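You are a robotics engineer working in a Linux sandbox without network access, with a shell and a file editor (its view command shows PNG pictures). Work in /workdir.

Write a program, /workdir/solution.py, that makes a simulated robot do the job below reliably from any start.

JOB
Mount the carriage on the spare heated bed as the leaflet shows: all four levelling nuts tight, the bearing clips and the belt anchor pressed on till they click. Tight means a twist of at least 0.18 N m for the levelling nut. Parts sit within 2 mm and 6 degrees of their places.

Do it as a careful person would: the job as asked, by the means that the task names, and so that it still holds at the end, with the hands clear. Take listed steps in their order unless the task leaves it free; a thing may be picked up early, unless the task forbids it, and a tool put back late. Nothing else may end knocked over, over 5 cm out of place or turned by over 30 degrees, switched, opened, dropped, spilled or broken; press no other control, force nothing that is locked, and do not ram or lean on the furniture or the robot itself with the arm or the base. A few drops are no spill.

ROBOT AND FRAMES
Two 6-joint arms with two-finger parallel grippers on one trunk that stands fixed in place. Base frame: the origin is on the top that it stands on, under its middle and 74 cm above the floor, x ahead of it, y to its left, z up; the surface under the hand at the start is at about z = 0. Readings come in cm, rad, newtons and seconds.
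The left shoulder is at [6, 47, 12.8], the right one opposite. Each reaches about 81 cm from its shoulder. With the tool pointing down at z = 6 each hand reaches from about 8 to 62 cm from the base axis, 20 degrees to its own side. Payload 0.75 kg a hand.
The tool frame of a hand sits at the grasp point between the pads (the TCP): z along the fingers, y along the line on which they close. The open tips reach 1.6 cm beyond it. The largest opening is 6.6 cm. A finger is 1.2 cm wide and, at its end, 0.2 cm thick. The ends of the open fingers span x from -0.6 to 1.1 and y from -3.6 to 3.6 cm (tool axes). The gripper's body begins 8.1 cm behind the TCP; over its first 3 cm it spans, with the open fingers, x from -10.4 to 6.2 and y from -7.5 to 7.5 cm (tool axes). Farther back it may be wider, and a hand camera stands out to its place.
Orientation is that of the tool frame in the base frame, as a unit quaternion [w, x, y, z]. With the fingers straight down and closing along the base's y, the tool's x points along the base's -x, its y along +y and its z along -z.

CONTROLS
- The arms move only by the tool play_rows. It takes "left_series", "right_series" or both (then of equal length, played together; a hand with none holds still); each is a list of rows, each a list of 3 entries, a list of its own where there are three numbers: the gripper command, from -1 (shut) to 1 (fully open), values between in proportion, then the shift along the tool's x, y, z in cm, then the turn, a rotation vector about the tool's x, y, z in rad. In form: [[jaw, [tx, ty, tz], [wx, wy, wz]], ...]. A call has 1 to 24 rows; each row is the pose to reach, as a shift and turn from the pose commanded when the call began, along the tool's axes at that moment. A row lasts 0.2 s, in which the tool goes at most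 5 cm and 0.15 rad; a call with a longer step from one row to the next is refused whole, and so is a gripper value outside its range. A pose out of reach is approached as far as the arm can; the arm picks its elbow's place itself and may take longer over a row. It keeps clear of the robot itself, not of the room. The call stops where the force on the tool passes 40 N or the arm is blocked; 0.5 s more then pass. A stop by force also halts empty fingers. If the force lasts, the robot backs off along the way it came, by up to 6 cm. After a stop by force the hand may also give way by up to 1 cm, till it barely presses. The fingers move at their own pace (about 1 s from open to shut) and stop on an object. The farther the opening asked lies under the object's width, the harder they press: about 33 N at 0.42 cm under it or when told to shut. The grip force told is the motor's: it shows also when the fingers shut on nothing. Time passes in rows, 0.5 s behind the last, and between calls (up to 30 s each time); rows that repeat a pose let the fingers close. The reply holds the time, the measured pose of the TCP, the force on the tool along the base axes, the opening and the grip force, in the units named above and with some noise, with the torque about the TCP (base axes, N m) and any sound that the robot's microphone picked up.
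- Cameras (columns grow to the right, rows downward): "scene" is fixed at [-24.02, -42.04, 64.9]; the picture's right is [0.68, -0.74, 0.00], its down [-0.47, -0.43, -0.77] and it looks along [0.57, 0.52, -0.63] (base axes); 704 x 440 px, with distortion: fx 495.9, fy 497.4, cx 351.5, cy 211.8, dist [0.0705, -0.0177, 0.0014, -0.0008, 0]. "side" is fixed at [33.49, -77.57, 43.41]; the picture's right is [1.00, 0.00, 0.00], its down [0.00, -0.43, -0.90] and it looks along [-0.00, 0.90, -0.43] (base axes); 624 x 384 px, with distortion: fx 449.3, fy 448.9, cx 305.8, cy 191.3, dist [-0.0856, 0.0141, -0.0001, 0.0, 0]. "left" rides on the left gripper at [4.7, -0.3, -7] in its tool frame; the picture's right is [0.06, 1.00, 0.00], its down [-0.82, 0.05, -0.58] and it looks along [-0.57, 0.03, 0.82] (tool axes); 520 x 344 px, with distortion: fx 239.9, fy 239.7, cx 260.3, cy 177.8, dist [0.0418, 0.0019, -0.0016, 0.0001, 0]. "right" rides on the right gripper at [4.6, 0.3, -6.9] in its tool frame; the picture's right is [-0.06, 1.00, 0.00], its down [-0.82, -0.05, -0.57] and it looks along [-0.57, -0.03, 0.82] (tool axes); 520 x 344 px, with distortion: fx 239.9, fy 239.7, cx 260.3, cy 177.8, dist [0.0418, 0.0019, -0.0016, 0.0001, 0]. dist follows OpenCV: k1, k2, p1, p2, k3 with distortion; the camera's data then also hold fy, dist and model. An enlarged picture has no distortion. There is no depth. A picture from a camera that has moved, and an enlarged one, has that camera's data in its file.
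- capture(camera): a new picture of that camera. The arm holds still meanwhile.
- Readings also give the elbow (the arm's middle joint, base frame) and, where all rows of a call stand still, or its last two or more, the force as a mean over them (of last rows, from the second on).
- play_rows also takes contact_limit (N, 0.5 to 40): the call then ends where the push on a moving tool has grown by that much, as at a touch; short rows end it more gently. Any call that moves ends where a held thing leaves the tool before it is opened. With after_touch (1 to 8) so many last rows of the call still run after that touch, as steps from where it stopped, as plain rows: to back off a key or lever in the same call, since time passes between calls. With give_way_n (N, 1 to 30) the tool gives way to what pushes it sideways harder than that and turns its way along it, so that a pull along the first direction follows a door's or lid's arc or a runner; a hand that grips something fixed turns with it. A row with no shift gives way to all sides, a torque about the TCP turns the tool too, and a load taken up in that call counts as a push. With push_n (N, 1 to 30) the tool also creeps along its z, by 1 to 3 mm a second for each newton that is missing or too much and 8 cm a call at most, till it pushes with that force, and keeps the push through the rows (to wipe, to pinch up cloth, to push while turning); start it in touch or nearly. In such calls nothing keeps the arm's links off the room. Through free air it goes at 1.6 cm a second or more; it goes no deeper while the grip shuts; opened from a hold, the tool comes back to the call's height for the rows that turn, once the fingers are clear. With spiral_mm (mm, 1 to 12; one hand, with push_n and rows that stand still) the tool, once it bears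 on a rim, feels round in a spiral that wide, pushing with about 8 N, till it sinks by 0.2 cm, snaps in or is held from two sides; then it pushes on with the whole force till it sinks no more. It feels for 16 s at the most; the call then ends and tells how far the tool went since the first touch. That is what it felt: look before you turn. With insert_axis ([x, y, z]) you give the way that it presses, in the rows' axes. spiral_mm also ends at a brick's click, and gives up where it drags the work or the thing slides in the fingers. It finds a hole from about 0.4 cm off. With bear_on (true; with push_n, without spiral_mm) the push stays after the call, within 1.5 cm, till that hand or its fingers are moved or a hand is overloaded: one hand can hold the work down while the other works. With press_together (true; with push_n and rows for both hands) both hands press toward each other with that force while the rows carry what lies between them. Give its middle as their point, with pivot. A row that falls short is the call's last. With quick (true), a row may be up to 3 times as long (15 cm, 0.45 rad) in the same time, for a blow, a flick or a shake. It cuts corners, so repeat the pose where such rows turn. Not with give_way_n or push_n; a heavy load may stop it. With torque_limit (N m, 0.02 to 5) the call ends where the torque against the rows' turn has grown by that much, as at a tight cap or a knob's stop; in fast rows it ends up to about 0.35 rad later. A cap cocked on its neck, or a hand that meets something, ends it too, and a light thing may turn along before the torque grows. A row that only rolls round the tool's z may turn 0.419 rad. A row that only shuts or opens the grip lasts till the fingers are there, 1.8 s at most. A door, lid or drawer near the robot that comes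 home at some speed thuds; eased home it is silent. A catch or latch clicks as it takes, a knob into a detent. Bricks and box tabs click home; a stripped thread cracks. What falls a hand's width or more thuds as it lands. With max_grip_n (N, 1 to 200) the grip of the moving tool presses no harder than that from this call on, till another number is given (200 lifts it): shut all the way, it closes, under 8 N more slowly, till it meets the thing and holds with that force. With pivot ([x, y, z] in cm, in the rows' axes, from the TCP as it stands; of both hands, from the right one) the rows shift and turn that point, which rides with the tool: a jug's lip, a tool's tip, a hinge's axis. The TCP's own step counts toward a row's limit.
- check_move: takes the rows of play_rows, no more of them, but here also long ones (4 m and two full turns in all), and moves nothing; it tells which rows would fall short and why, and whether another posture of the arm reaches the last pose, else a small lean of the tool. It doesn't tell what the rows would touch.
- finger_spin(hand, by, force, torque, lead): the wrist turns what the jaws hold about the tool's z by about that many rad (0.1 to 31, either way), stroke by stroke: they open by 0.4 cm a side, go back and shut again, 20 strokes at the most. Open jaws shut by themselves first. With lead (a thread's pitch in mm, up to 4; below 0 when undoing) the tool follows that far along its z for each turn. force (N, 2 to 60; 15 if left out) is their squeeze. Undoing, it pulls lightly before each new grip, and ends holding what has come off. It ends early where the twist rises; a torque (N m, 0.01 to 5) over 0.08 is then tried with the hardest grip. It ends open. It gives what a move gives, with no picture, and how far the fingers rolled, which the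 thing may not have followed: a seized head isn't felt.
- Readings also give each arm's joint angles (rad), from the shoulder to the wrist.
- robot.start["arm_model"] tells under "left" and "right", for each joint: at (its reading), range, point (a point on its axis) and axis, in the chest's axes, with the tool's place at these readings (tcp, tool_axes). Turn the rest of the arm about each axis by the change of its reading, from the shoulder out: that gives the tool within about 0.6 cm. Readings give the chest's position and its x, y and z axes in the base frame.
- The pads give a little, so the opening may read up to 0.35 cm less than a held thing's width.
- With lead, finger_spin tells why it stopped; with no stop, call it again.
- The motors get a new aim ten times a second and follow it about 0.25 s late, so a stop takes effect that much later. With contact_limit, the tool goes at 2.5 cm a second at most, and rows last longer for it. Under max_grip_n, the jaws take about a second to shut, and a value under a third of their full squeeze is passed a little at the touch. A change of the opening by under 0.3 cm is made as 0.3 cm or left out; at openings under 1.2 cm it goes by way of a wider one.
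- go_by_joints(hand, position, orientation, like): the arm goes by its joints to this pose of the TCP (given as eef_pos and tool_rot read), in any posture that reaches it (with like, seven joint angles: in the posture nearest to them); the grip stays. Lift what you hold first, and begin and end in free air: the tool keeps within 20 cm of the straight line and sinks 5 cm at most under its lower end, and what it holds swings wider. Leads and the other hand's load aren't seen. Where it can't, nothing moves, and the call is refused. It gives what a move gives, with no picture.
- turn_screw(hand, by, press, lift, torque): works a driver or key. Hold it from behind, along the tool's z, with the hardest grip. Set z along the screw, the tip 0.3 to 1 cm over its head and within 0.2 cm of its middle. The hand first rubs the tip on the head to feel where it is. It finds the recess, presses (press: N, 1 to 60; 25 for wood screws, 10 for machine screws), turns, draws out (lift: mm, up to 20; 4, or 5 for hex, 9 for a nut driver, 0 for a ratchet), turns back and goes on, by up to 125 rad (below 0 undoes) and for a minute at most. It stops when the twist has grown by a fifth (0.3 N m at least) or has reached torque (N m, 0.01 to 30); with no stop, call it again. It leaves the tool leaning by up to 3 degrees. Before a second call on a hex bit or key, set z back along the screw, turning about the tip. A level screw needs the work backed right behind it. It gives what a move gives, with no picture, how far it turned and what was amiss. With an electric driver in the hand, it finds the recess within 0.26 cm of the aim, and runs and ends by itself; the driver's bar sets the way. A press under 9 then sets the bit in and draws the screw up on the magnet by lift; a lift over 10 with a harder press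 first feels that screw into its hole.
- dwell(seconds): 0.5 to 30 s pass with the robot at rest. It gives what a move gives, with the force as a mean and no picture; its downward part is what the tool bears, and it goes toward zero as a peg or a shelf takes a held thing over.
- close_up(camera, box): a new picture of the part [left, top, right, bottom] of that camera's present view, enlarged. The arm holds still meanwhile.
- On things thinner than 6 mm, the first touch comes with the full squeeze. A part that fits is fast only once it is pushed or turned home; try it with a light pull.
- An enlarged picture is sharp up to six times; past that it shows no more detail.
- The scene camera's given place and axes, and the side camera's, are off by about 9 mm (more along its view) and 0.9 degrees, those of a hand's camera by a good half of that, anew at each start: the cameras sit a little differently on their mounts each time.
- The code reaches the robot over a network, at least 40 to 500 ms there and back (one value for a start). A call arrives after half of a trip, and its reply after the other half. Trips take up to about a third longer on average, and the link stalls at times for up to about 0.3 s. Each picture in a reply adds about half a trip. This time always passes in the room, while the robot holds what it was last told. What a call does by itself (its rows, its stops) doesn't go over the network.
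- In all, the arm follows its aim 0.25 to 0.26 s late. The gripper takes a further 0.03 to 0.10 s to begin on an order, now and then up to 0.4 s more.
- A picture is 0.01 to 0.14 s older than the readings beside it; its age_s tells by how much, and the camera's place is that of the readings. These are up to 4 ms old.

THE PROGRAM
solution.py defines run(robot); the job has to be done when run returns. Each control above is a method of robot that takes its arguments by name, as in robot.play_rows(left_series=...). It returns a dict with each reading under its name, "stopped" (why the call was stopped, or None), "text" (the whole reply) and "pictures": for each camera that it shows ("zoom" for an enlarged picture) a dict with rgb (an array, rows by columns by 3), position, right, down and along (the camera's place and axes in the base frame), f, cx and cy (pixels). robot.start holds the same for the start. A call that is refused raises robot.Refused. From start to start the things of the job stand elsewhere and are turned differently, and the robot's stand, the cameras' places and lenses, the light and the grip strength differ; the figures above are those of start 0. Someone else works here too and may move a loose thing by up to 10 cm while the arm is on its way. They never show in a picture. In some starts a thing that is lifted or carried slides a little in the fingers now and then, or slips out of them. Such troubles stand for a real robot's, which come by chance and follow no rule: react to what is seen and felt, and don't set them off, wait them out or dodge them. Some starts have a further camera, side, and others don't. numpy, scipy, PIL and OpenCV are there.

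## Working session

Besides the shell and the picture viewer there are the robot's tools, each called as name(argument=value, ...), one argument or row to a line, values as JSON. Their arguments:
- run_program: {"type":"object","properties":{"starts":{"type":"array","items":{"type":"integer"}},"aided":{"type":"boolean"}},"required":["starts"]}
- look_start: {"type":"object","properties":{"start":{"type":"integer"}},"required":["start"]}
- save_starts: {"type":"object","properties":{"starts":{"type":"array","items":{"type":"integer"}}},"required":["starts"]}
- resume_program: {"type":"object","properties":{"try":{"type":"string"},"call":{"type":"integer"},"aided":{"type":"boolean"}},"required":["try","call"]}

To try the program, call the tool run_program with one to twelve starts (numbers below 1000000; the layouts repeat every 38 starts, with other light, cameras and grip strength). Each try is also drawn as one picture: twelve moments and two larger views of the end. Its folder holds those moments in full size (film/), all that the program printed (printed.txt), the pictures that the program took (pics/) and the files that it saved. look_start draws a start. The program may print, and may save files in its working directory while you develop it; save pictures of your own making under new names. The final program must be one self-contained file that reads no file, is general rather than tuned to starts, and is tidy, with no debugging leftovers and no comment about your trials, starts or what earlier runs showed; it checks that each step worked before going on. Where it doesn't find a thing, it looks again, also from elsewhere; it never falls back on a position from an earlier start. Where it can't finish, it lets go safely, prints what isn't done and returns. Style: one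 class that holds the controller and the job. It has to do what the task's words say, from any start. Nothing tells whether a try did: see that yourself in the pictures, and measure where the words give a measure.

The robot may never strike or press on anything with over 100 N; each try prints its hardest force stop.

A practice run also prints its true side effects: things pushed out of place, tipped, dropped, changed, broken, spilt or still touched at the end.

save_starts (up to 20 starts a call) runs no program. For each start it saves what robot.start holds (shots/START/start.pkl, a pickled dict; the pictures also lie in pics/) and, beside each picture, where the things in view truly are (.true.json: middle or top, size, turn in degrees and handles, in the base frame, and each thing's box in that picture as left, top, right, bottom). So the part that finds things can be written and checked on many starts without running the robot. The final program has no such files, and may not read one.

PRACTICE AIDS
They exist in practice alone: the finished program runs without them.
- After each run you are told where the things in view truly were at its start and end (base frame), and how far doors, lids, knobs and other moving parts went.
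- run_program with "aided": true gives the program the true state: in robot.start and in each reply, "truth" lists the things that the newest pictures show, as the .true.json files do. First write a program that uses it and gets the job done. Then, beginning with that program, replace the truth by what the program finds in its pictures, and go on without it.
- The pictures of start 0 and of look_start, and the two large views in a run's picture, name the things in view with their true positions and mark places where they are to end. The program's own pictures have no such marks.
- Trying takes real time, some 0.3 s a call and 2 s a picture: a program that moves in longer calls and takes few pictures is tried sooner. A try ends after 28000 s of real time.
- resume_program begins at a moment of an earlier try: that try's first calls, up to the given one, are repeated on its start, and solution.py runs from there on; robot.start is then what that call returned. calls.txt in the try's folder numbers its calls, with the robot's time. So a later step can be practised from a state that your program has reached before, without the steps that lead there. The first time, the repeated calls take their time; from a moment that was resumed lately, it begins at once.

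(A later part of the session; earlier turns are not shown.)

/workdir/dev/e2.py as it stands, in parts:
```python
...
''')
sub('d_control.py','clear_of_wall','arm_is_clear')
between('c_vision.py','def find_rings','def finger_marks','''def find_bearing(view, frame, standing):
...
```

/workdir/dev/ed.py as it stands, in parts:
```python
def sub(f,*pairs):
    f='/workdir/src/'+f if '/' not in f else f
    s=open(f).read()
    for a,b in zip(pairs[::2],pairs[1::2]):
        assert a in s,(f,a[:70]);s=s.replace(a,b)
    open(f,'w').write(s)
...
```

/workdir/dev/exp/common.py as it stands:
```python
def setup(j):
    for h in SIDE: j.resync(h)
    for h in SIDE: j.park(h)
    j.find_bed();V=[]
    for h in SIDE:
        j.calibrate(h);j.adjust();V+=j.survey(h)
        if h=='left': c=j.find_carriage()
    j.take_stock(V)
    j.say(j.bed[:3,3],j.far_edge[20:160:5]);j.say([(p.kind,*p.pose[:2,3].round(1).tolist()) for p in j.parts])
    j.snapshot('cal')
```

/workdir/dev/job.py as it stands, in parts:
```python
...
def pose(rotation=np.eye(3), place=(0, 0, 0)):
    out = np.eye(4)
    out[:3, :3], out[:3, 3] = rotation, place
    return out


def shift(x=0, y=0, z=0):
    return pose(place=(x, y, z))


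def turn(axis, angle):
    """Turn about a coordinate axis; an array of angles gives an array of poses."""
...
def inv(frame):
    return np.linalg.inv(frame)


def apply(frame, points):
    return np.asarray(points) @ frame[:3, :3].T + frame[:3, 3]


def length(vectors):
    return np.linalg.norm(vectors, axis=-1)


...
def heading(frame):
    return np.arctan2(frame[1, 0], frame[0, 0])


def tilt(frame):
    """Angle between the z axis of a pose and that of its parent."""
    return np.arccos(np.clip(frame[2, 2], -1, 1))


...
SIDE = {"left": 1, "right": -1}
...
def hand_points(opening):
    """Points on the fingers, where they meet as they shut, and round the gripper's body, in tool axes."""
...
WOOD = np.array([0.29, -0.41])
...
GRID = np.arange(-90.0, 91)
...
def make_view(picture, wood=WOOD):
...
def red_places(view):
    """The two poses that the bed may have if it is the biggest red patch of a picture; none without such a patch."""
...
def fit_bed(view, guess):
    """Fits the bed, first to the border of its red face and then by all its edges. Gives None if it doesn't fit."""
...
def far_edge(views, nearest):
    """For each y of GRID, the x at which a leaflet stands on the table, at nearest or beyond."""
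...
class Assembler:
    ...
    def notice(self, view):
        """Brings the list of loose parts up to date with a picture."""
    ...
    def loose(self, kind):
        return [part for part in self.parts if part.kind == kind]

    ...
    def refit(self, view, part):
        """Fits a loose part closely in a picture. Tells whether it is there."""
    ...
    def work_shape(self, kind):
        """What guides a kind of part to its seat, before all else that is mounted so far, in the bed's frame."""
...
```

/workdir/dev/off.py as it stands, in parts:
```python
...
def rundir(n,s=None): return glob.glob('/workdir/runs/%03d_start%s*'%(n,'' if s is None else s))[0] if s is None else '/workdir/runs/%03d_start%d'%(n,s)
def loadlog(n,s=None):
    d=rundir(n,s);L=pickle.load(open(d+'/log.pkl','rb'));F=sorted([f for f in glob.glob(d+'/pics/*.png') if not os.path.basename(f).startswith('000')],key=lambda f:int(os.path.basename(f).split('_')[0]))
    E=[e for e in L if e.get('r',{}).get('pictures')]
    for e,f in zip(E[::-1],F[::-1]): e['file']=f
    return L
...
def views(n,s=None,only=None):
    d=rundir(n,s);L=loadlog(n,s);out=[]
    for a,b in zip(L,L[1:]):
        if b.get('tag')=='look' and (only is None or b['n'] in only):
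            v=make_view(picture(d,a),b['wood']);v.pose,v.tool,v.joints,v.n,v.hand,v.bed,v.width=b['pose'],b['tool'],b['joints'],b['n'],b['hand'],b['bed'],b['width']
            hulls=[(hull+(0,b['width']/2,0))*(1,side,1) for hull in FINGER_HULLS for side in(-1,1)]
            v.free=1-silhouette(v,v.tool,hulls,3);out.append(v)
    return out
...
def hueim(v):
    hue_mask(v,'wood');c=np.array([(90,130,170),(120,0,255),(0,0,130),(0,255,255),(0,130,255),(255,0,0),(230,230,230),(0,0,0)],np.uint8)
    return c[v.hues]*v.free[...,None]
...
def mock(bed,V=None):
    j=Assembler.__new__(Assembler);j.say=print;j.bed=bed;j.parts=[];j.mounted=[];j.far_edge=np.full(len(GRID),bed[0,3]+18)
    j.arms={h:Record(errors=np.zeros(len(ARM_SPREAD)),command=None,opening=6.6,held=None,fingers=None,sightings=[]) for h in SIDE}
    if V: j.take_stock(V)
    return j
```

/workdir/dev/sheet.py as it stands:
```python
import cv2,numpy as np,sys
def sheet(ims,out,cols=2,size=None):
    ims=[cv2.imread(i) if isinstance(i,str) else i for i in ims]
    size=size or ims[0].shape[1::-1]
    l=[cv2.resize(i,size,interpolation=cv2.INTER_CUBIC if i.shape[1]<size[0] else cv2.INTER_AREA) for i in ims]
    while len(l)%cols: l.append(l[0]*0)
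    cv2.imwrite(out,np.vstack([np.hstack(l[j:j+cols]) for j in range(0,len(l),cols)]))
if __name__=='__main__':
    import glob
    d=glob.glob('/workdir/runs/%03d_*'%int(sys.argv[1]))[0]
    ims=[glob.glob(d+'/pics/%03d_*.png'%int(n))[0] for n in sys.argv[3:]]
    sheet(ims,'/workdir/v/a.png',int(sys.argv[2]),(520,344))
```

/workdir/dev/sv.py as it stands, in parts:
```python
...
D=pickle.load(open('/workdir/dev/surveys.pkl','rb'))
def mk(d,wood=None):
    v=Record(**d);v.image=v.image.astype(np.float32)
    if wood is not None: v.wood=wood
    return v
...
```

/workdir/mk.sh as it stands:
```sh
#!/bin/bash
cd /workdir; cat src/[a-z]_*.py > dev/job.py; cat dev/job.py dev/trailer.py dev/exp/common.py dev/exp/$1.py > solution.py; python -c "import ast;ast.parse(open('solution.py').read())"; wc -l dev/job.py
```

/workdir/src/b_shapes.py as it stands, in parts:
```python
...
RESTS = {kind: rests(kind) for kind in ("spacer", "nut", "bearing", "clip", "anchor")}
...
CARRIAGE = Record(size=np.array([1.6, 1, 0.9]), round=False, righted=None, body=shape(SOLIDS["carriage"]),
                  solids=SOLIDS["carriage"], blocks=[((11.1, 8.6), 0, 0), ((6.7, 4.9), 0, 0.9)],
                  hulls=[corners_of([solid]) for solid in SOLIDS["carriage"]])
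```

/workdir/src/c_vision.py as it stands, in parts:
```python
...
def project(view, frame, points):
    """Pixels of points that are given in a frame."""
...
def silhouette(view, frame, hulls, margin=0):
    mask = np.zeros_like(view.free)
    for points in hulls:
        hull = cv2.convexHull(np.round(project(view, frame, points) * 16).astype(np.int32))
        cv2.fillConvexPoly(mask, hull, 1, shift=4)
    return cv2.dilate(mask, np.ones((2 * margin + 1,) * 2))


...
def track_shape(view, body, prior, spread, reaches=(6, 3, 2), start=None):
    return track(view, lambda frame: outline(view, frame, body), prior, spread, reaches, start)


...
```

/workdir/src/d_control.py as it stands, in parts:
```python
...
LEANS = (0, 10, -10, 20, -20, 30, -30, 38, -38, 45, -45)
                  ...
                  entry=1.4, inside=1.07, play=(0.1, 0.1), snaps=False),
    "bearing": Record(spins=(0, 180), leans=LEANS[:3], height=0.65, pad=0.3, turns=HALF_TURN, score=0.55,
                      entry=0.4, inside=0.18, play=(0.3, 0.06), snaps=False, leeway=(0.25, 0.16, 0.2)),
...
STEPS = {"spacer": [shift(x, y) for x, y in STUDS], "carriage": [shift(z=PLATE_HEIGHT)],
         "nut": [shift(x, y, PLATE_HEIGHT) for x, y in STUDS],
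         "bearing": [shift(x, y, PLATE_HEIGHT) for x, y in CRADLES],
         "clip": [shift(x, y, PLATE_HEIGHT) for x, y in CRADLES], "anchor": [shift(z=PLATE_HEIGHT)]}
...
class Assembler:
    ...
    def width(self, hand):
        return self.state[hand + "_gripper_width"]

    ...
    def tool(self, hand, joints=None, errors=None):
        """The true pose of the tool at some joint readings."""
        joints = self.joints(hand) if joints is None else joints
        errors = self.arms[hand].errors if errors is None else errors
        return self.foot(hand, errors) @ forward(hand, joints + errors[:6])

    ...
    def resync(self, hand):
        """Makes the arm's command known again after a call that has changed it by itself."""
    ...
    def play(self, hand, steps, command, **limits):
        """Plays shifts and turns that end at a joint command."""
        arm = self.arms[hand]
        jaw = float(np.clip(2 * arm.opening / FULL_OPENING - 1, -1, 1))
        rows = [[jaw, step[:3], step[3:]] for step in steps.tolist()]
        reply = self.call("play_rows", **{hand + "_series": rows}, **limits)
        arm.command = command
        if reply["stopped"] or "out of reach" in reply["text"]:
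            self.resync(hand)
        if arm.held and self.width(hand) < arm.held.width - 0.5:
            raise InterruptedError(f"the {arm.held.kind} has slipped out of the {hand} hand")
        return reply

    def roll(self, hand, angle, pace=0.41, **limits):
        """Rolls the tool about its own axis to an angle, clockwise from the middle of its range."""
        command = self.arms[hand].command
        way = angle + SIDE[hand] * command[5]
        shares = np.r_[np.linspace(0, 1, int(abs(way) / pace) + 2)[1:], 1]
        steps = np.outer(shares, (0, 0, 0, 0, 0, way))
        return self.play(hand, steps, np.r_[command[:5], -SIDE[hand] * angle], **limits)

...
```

View /workdir/v/a.png

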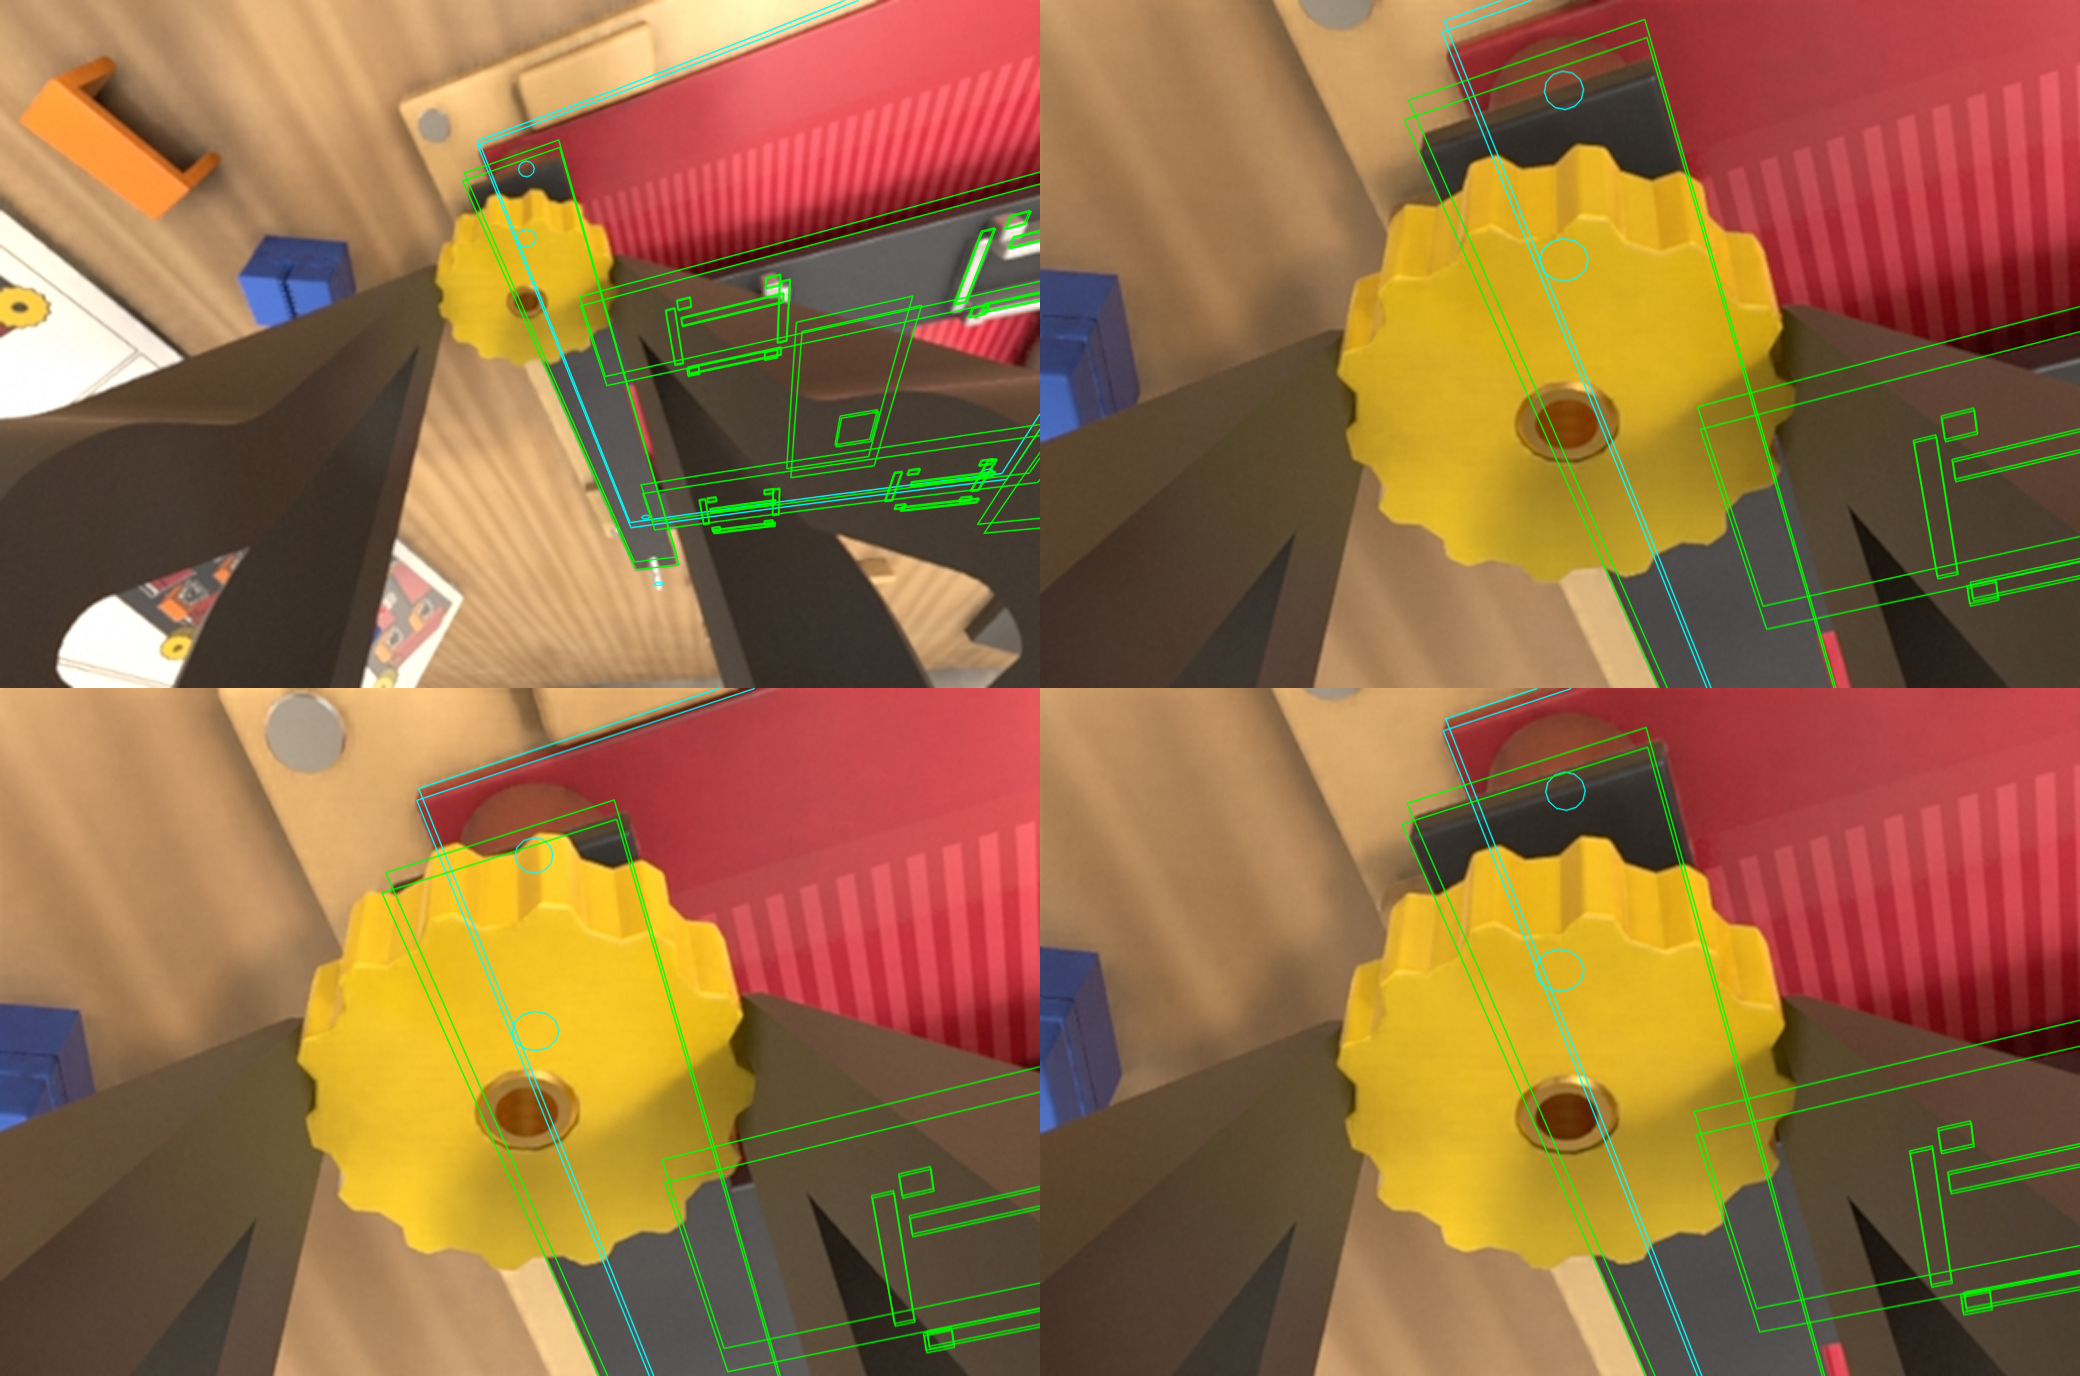

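```bash
cd /workdir/dev; cat > t4.py <<'E'
from off import *
L=loadlog(46,153);ims=[]
V=views(46,153,(377,378,386,387,433,434,516,517))
j=mock(V[0].bed);j.mounted=[Record(kind='spacer',rest=RESTS['spacer'][0],pose=p) for p in STEPS['spacer']]+[Record(kind='carriage',rest=CARRIAGE,pose=STEPS['carriage'][0])]
body=j.work_shape('nut')
for v in V:
    F=[e for e in L if e.get('tag')=='fit' and e['view']==v.n]
    nut=max(F[:-1],key=lambda e:e['count'])['pose']
    v.free=v.free&~silhouette(v,nut,RESTS['nut'][0].hulls,4)
    out=[]
    for dx,dy in ((0,0),(.25,0),(-.25,0),(0,.25),(0,-.25)):
        f=track_shape(v,body,v.bed,(0.3,0.3,0.2,.01,.01,.01),(10,6,3,2) if dx==dy else (4,3,2),v.bed@shift(dx,dy))
        e=(inv(v.bed@shift(10,7.5,3.4))@f.pose@shift(10,7.5,3.4))[:3,3]
        e2=(inv(v.bed@shift(-10,-7.5,3.4))@f.pose@shift(-10,-7.5,3.4))[:3,3]
        out.append('%.2f/%d %s'%(f.score,f.count,e2))
    print(v.n,apply(inv(v.bed),nut[:3,3])[:2],*out,sep=' | ')
E
python t4.py
```

```text
377 | [-10.02  -7.5 ] | 0.85/82 [-0.12  0.03 -0.05] | 0.64/64 [ 0.18  0.04 -0.03] | 0.88/84 [-0.12  0.03 -0.05] | 0.84/81 [-0.12  0.03 -0.05] | 0.86/83 [-0.13  0.03 -0.04]
378 | [-9.97 -7.51] | 0.73/49 [ 0.25 -0.13 -0.54] | 0.74/48 [0.28 0.01 0.04] | 0.51/27 [-0.25  0.08  0.09] | 0.15/9 [ 0.05  0.22 -0.02] | 0.14/10 [-0.01 -0.15  0.13]
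386 | [-10.09  -7.57] | 0.84/78 [ 0.18 -0.08 -0.45] | 0.70/77 [ 0.24  0.05 -0.05] | 0.84/87 [-0.2   0.04 -0.04] | 0.77/85 [-0.09  0.01 -0.16] | 0.37/36 [ 0.02 -0.26  0.04]
387 | [-10.05  -7.58] | 0.86/43 [ 0.15 -0.02 -0.07] | 0.47/28 [ 0.32 -0.   -0.05] | 0.28/18 [-0.21  0.03 -0.03] | 0.22/13 [ 0.07  0.18 -0.09] | 0.27/16 [ 0.06 -0.2   0.03]
433 | [-10.28  -7.52] | 0.80/76 [ 0.18 -0.11 -0.45] | 0.76/77 [ 0.03  0.04 -0.  ] | 0.77/80 [-0.22  0.03 -0.  ] | 0.77/81 [ 0.02  0.05 -0.  ] | 0.80/74 [ 0.13 -0.06 -0.33]
434 | [-10.27  -7.52] | 0.70/42 [ 0.16 -0.02 -0.04] | 0.65/39 [ 0.21  0.   -0.01] | 0.25/16 [-0.22  0.   -0.05] | 0.11/5 [ 0.03  0.23 -0.02] | 0.12/7 [-0.03 -0.19  0.02]
516 | [-9.73 -7.61] | 0.82/77 [-0.18  0.02 -0.01] | 0.64/63 [ 0.18  0.01 -0.01] | 0.82/77 [-0.18  0.02 -0.01] | 0.82/77 [-0.18  0.02 -0.01] | 0.83/77 [-0.18  0.02 -0.01]
517 | [-9.69 -7.61] | 0.67/42 [ 0.27 -0.21 -0.6 ] | 0.63/40 [ 0.25 -0.01  0.13] | 0.44/21 [-0.16 -0.02 -0.07] | 0.00/0 [0. 0. 0.] | 0.12/8 [ 0.06 -0.23 -0.01]
```

```bash
cd /workdir/dev; cat > e_fix.py <<'E'
from ed import *
sub('d_control.py','leans=LEANS[:3], height=0.65, pad=0.3,','leans=LEANS[:3], height=0.65, pad=0.38,',
'''        if reply["stopped"] or "out of reach" in reply["text"]:
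            self.resync(hand)
''','''        if reply["stopped"] or "out of reach" in reply["text"]:
            self.resync(hand)
        if "force" in (reply["stopped"] or ""):
            self.note_bump(hand)
''',
'''    def roll(self, hand''','''    def note_bump(self, hand):
        """Takes what a hand has met in the air, far ahead, for a leaflet, and keeps clear of it from now on."""
        x, y, z = apply(self.tool(hand), hand_points(self.width(hand))).T
        if z.min() > 2.5 and x[z.argmin()] > 52:
            near = np.abs(GRID - y[z.argmin()]) < 10
            self.far_edge[near] = np.minimum(self.far_edge[near], (x - 0.48 * z).max() - 1)

    def roll(self, hand''')
E
python e_fix.py; cd ..; cat src/[a-z]_*.py > dev/job.py; grep -n "def hand_points" -A14 src/*.py | cut -c1-160; cd dev; cat > sv5.py <<'E'
from sv import *
from multiprocessing import Pool
def one(s):
    o=D[s];out=[]
    d=rundir(o['run'],s)
    # start pictures
    a=[]
    for c in ('scene','side','left','right'):
        f=d+'/pics/000_%s.png'%c
        if not os.path.exists(f): continue
        p=json.load(open(f[:-3]+'json'));p['rgb']=cv2.imread(f)[...,::-1]
        r=red_places(make_view(p))
        a.append('%s %s'%(c[:2],'%.0f'%length(r[0][:2,3]-o['bed'][:2,3]) if r else '-'))
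    v=mk(o['first'][0],WOOD);fits=[f for f in (fit_bed(v,g) for g in red_places(v)) if f and tilt(f.pose)<.2]
    a.append('first %s'%(['%.1f'%length(f.pose[:2,3]-o['bed'][:2,3]) for f in fits]))
    for h in SIDE:
        C=[c for c in o['C'] if c['hand']==h and c['tool'][2,3]<21][1:3]
        a.append('%s %s'%(h,[int(fit_bed(mk(c,WOOD),c['bed']) is not None) for c in C]))
    return s,a
with Pool(2) as p:
    for s,a in p.map(one,list(D)): print(s,*a,sep='; ')
E
python sv5.py 2>&1 | tail -64
```

```text
src/a_geometry.py:160:def hand_points(opening):
src/a_geometry.py-161-    """Points on the fingers, where they meet as they shut, and round the gripper's body, in tool axes."""
src/a_geometry.py-162-    half = opening / 2
src/a_geometry.py-163-    points = []
src/a_geometry.py-164-    for z in (1.6, 0.6, -0.6, -2, -3.5):
src/a_geometry.py-165-        grow = (1.6 - z) / 4.6
src/a_geometry.py-166-        xs = np.linspace(-0.2 - 1.6 * grow, 0.9 + 0.9 * grow, 3)
src/a_geometry.py-167-        inner, outer = half + 0.4 * grow, half + 0.2 + 1.9 * grow
src/a_geometry.py-168-        points += product(xs, (-outer, -inner, 0, inner, outer), [z])
src/a_geometry.py-169-    points += product((-3, 0, 3), (-7.5, -5, -2.5, 0, 2.5, 5, 7.5), (-8, -11, -14))
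src/a_geometry.py-170-    points += product((-10.4, -7, 6.2), (-3, 0, 3), (-8, -11, -14))
src/a_geometry.py-171-    points += product([6.2], (-2, 2), [-6.5])
src/a_geometry.py-172-    return np.array(points)
multiprocessing.pool.RemoteTraceback: 
"""
Traceback (most recent call last):
  File "/workdir/dev/sv5.py", line 14, in one
    v=mk(o['first'][0],WOOD);fits=[f for f in (fit_bed(v,g) for g in red_places(v)) if f and tilt(f.pose)<.2]
         ~~~~~~~~~~^^^
IndexError: list index out of range
"""

The above exception was the direct cause of the following exception:

Traceback (most recent call last):
  File "/workdir/dev/sv5.py", line 21, in <module>
    for s,a in p.map(one,list(D)): print(s,*a,sep='; ')
               ~~~~~^^^^^^^^^^^^^
IndexError: list index out of range
```

```bash
cd /workdir/dev; sed -i "s/    v=mk(o\['first'\]\[0\],WOOD);/    v=mk((o['first'] or o['C'])[0],WOOD);/" sv5.py; python sv5.py 2>&1 | tail -64
```

```text
1; sc 2; si 1; le 4; ri 9; first ['2.3']; left [1, 1]; right [1, 1]
13; sc 1; si 2; le 1; ri 3; first ['0.6']; left [1, 1]; right [1, 1]
2; sc 4; si 1; le 6; ri 10; first ['0.3']; left [1, 1]; right [1, 1]
22; sc 49; si 2; le 2; ri 4; first ['0.4']; left [1, 1]; right [1, 1]
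9; sc 0; si 0; le 2; ri 7; first ['1.5']; left [1, 1]; right [1, 1]
41; sc 4; si 5; le 1; ri 7; first ['0.5']; left [1, 1]; right [1, 1]
43; sc 6; si 3; le 4; ri 6; first ['0.8']; left [1, 1]; right [1, 1]
47; sc 2; si 1; le 2; ri 11; first ['1.7']; left [1, 1]; right [1, 1]
51; sc 2; si 3; le 1; ri 6; first ['0.1']; left [1, 1]; right [1, 1]
52; sc 1; si 0; le 1; ri 4; first ['0.3']; left [1, 1]; right [1, 1]
60; sc 2; si -; le 1; ri 2; first ['1.0']; left [1, 1]; right [1, 1]
67; sc 1; si 0; le 1; ri 9; first ['1.4']; left [1, 1]; right [1, 1]
74; sc 4; si 0; le 2; ri 7; first ['0.6']; left [1, 1]; right [1, 1]
105; sc 2; si 0; le 1; ri 9; first ['0.7']; left [1, 1]; right [1, 1]
111; sc 0; si 0; le 3; ri 7; first ['1.4']; left [1, 1]; right [1, 1]
112; sc 3; si 1; le 1; ri 6; first ['0.8']; left [1, 1]; right [1, 1]
80; sc 5; si 1; le 3; ri 7; first ['1.9']; left [1, 1]; right [1, 1]
82; sc 0; si 2; le 1; ri 8; first ['0.3']; left [1, 1]; right [1, 1]
83; sc 4; si 1; le 2; ri 2; first ['1.3']; left [1, 1]; right [1, 1]
84; sc 1; si 1; le 3; ri 10; first ['0.2']; left [1, 1]; right [1, 1]
86; sc 3; si 7; le 2; ri 6; first ['2.1']; left [1, 1]; right [1, 1]
88; sc 3; si 3; le 7; ri 7; first ['1.4']; left [1, 1]; right [1, 1]
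89; sc 3; si 0; le 1; ri 11; first ['1.5']; left [1, 1]; right [1, 1]
94; sc 3; si 4; le 2; ri 6; first ['1.8']; left [1, 1]; right [1, 1]
98; sc 4; si 1; le 3; ri 2; first ['1.7']; left [1, 1]; right [1, 1]
0; sc 2; si 1; le 2; ri 4; first ['1.2']; left [1, 1]; right [1, 1]
49; sc 1; si 1; le 2; ri 8; first ['1.1']; left [1, 1]; right [1, 1]
53; sc 1; si 1; le 1; ri 7; first ['1.7']; left [1, 1]; right [1, 1]
54; sc 2; si 1; le 0; ri 5; first ['0.5']; left [1, 1]; right [1, 1]
55; sc 1; si 2; le 7; ri 1; first ['1.5']; left [1, 1]; right [1, 1]
57; sc 2; si 1; le 3; ri 5; first ['2.9']; left [1, 1]; right [1, 1]
58; sc 2; si 1; le 2; ri 8; first ['2.3']; left [1, 1]; right [1, 1]
59; sc 2; si 1; le 2; ri 1; first ['1.1']; left [1, 1]; right [1, 1]
61; sc 1; si 1; le 2; ri 10; first ['0.6']; left [1, 1]; right [1, 1]
62; sc 4; si 2; le 3; ri 10; first ['2.8']; left [1, 1]; right [1, 1]
63; sc 0; si 3; le 1; ri 7; first ['2.0']; left [1, 1]; right [1, 1]
127; sc 10; si 0; le 2; ri 7; first ['1.5']; left [1, 1]; right [1, 1]
26; sc 2; si 1; le 1; ri 2; first ['0.7']; left [1, 1]; right [1, 1]
27; sc 2; si 1; le 1; ri 3; first ['0.6']; left [1, 1]; right [1, 1]
28; sc 0; si 2; le 5; ri 9; first ['1.7']; left [1, 1]; right [1, 1]
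29; sc 3; si 1; le 3; ri 10; first ['1.1']; left [1, 1]; right [1, 1]
30; sc 3; si 1; le 2; ri 11; first ['0.3']; left [1, 1]; right [1, 1]
31; sc 1; si 1; le 0; ri 3; first ['1.1']; left [1, 1]; right [1, 1]
32; sc 1; si 1; le 1; ri 6; first ['0.7']; left [1, 1]; right [1, 1]
33; sc 3; si 2; le 3; ri 5; first ['2.5']; left [1, 1]; right [1, 1]
34; sc 2; si 1; le 2; ri 3; first ['2.3']; left [1, 1]; right [1, 1]
37; sc 3; si 2; le 2; ri 6; first ['1.3']; left [1, 1]; right [1, 1]
48; sc 2; si 1; le 2; ri 11; first ['2.3']; left [1, 1]; right [1, 1]
141; sc 1; si 1; le 2; ri 7; first ['0.8']; left [1, 1]; right [1, 1]
152; sc 1; si 1; le 3; ri 4; first ['1.8']; left [1, 1]; right [1, 1]
153; sc 0; si 3; le 7; ri 5; first ['2.9']; left [1, 1]; right [1, 1]
154; sc 1; si 2; le 4; ri 9; first ['0.7']; left [1, 1]; right [1, 1]
155; sc 0; si 3; le 1; ri 6; first ['0.5']; left [1, 1]; right [1, 1]
156; sc 3; si 7; le 1; ri 5; first ['1.1']; left [1, 1]; right [1, 1]
157; sc 2; si 2; le 2; ri -; first ['1.0']; left [1, 1]; right [1, 1]
158; sc 1; si 2; le 2; ri 10; first ['0.5']; left [1, 1]; right [1, 1]
159; sc 2; si 2; le 2; ri 5; first ['1.7']; left [1, 1]; right [1, 1]
160; sc 1; si 2; le 62; ri 8; first ['0.4']; left [1, 1]; right [1, 1]
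161; sc 1; si 1; le 2; ri 6; first ['2.4']; left [1, 1]; right [1, 1]
165; sc 1; si 1; le 4; ri 3; first ['0.9']; left [1, 1]; right [1, 1]
```

```bash
cd /workdir/dev; cat > t1.py <<'E'
from off import *
V=views(46,153,(66,68,979,1384,1386,1406,1410,1503,1510,1682,1712,1738,1767,1769,1795,1825,1968,1993,2003,2023))
ims=[]
P=np.array([20.3,-23.2,1.0]);j=mock(V[0].bed)
for v in V:
    v.wood=np.array([0.28,-0.41])
    x,y=project(v,np.eye(4),P).astype(int)
    c=cv2.resize(v.image[y-25:y+25,x-25:x+25,::-1].astype(np.uint8),None,fx=3,fy=3,interpolation=0)
    h=cv2.resize(hueim(v)[y-25:y+25,x-25:x+25],None,fx=3,fy=3,interpolation=0)
    cv2.putText(c,str(v.n),(3,15),0,.5,(0,0,0),1);ims.append(np.r_[c,h])
    j.parts=[];j.notice(v);n=[p for p in j.loose('clip') if length(p.pose[:2,3]-P[:2])<2]
    part=Record(kind='clip',rest=RESTS['clip'][0],pose=shift(20.5,-23.1)@turn(Z,0.3))
    ok=j.refit(v,part)
    print(v.n,[(p.pose[:2,3],round(heading(p.pose),2)) for p in n],ok,part.pose[:3,3],round(heading(part.pose),2),part.rest.size)
sheet(ims,'/workdir/v/a.png',10)
E
python t1.py
```

```text
66 [(array([ 21.16, -23.45]), np.float64(0.21))] True [ 21.06 -23.29   0.01] 0.32 [2.88 1.6  1.88]
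68 [(array([ 20.99, -23.31]), np.float64(0.21))] True [ 21.05 -23.23  -0.  ] 0.33 [2.88 1.6  1.88]
979 [] True [ 21.07 -23.25   0.  ] 0.3 [2.88 1.6  1.88]
1384 [(array([ 21.1 , -23.27]), np.float64(0.21))] True [ 21.13 -23.14  -0.  ] 0.33 [2.88 1.6  1.88]
1386 [] False [ 20.5 -23.1   0. ] 0.3 [2.88 1.6  1.88]
1406 [] True [ 21.08 -23.2   -0.01] 0.29 [2.88 1.6  1.88]
1410 [] True [ 21.04 -23.2   -0.01] 0.36 [2.88 1.6  1.88]
1503 [] False [ 20.5 -23.1   0. ] 0.3 [2.88 1.6  1.88]
1510 [] True [ 21.07 -23.26  -0.01] 0.33 [2.88 1.6  1.88]
1682 [(array([ 21.09, -23.4 ]), np.float64(0.21))] True [ 21.1  -23.27  -0.  ] 0.33 [2.88 1.6  1.88]
1712 [(array([ 20.84, -23.42]), np.float64(0.0))] False [ 20.5 -23.1   0. ] 0.3 [2.88 1.6  1.88]
1738 [] True [ 21.06 -23.22   0.  ] 0.29 [2.88 1.6  1.88]
1767 [(array([ 21.06, -23.45]), np.float64(0.21))] True [ 21.06 -23.29   0.  ] 0.33 [2.88 1.6  1.88]
1769 [] False [ 20.5 -23.1   0. ] 0.3 [2.88 1.6  1.88]
1795 [(array([ 21.06, -23.4 ]), np.float64(0.21))] True [ 21.09 -23.25   0.01] 0.35 [2.88 1.6  1.88]
1825 [] False [ 20.5 -23.1   0. ] 0.3 [2.88 1.6  1.88]
1968 [] False [ 20.5 -23.1   0. ] 0.3 [2.88 1.6  1.88]
1993 [] True [ 21.15 -23.15  -0.01] 0.31 [2.88 1.6  1.88]
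2003 [] True [ 20.98 -23.2   -0.01] 0.33 [2.88 1.6  1.88]
2023 [(array([ 21.17, -23.36]), np.float64(0.21))] True [ 21.14 -23.25  -0.01] 0.32 [2.88 1.6  1.88]
```

View /workdir/v/a.png

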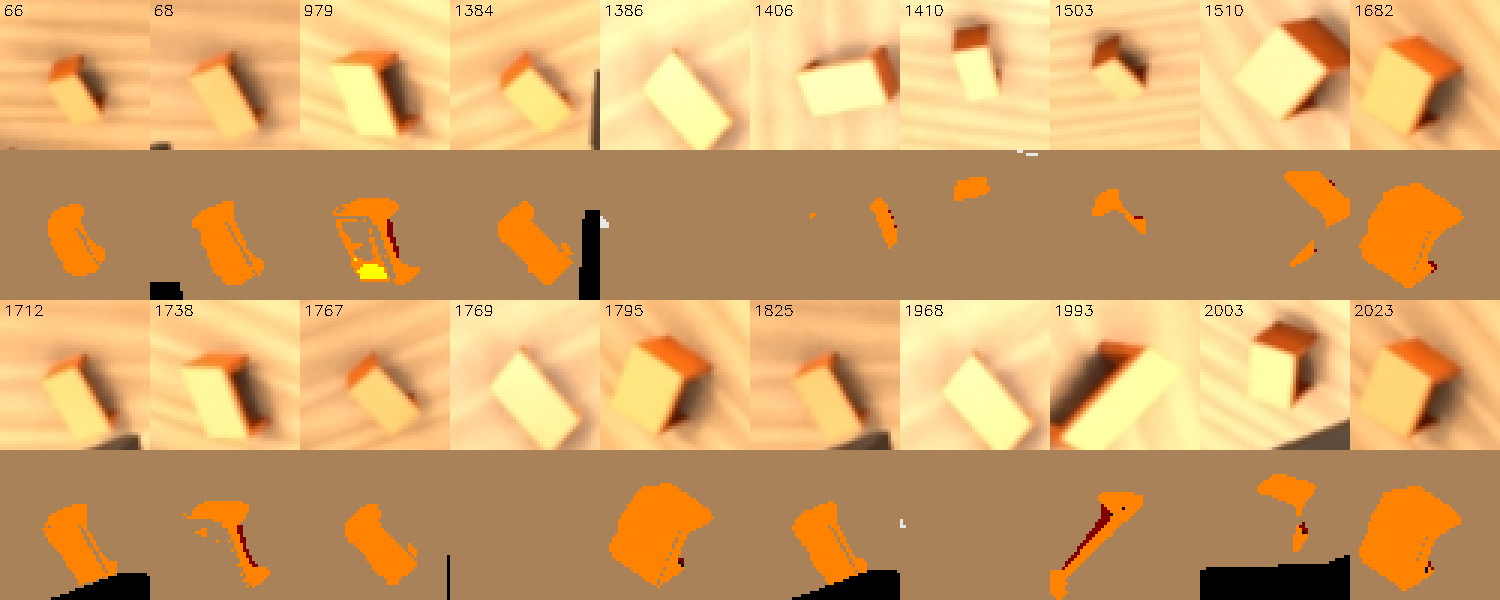

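```bash
cd /workdir; ./mk.sh full; awk 'length>120 && !/self.say/' src/*.py | head
```

```text
1880 dev/job.py
```

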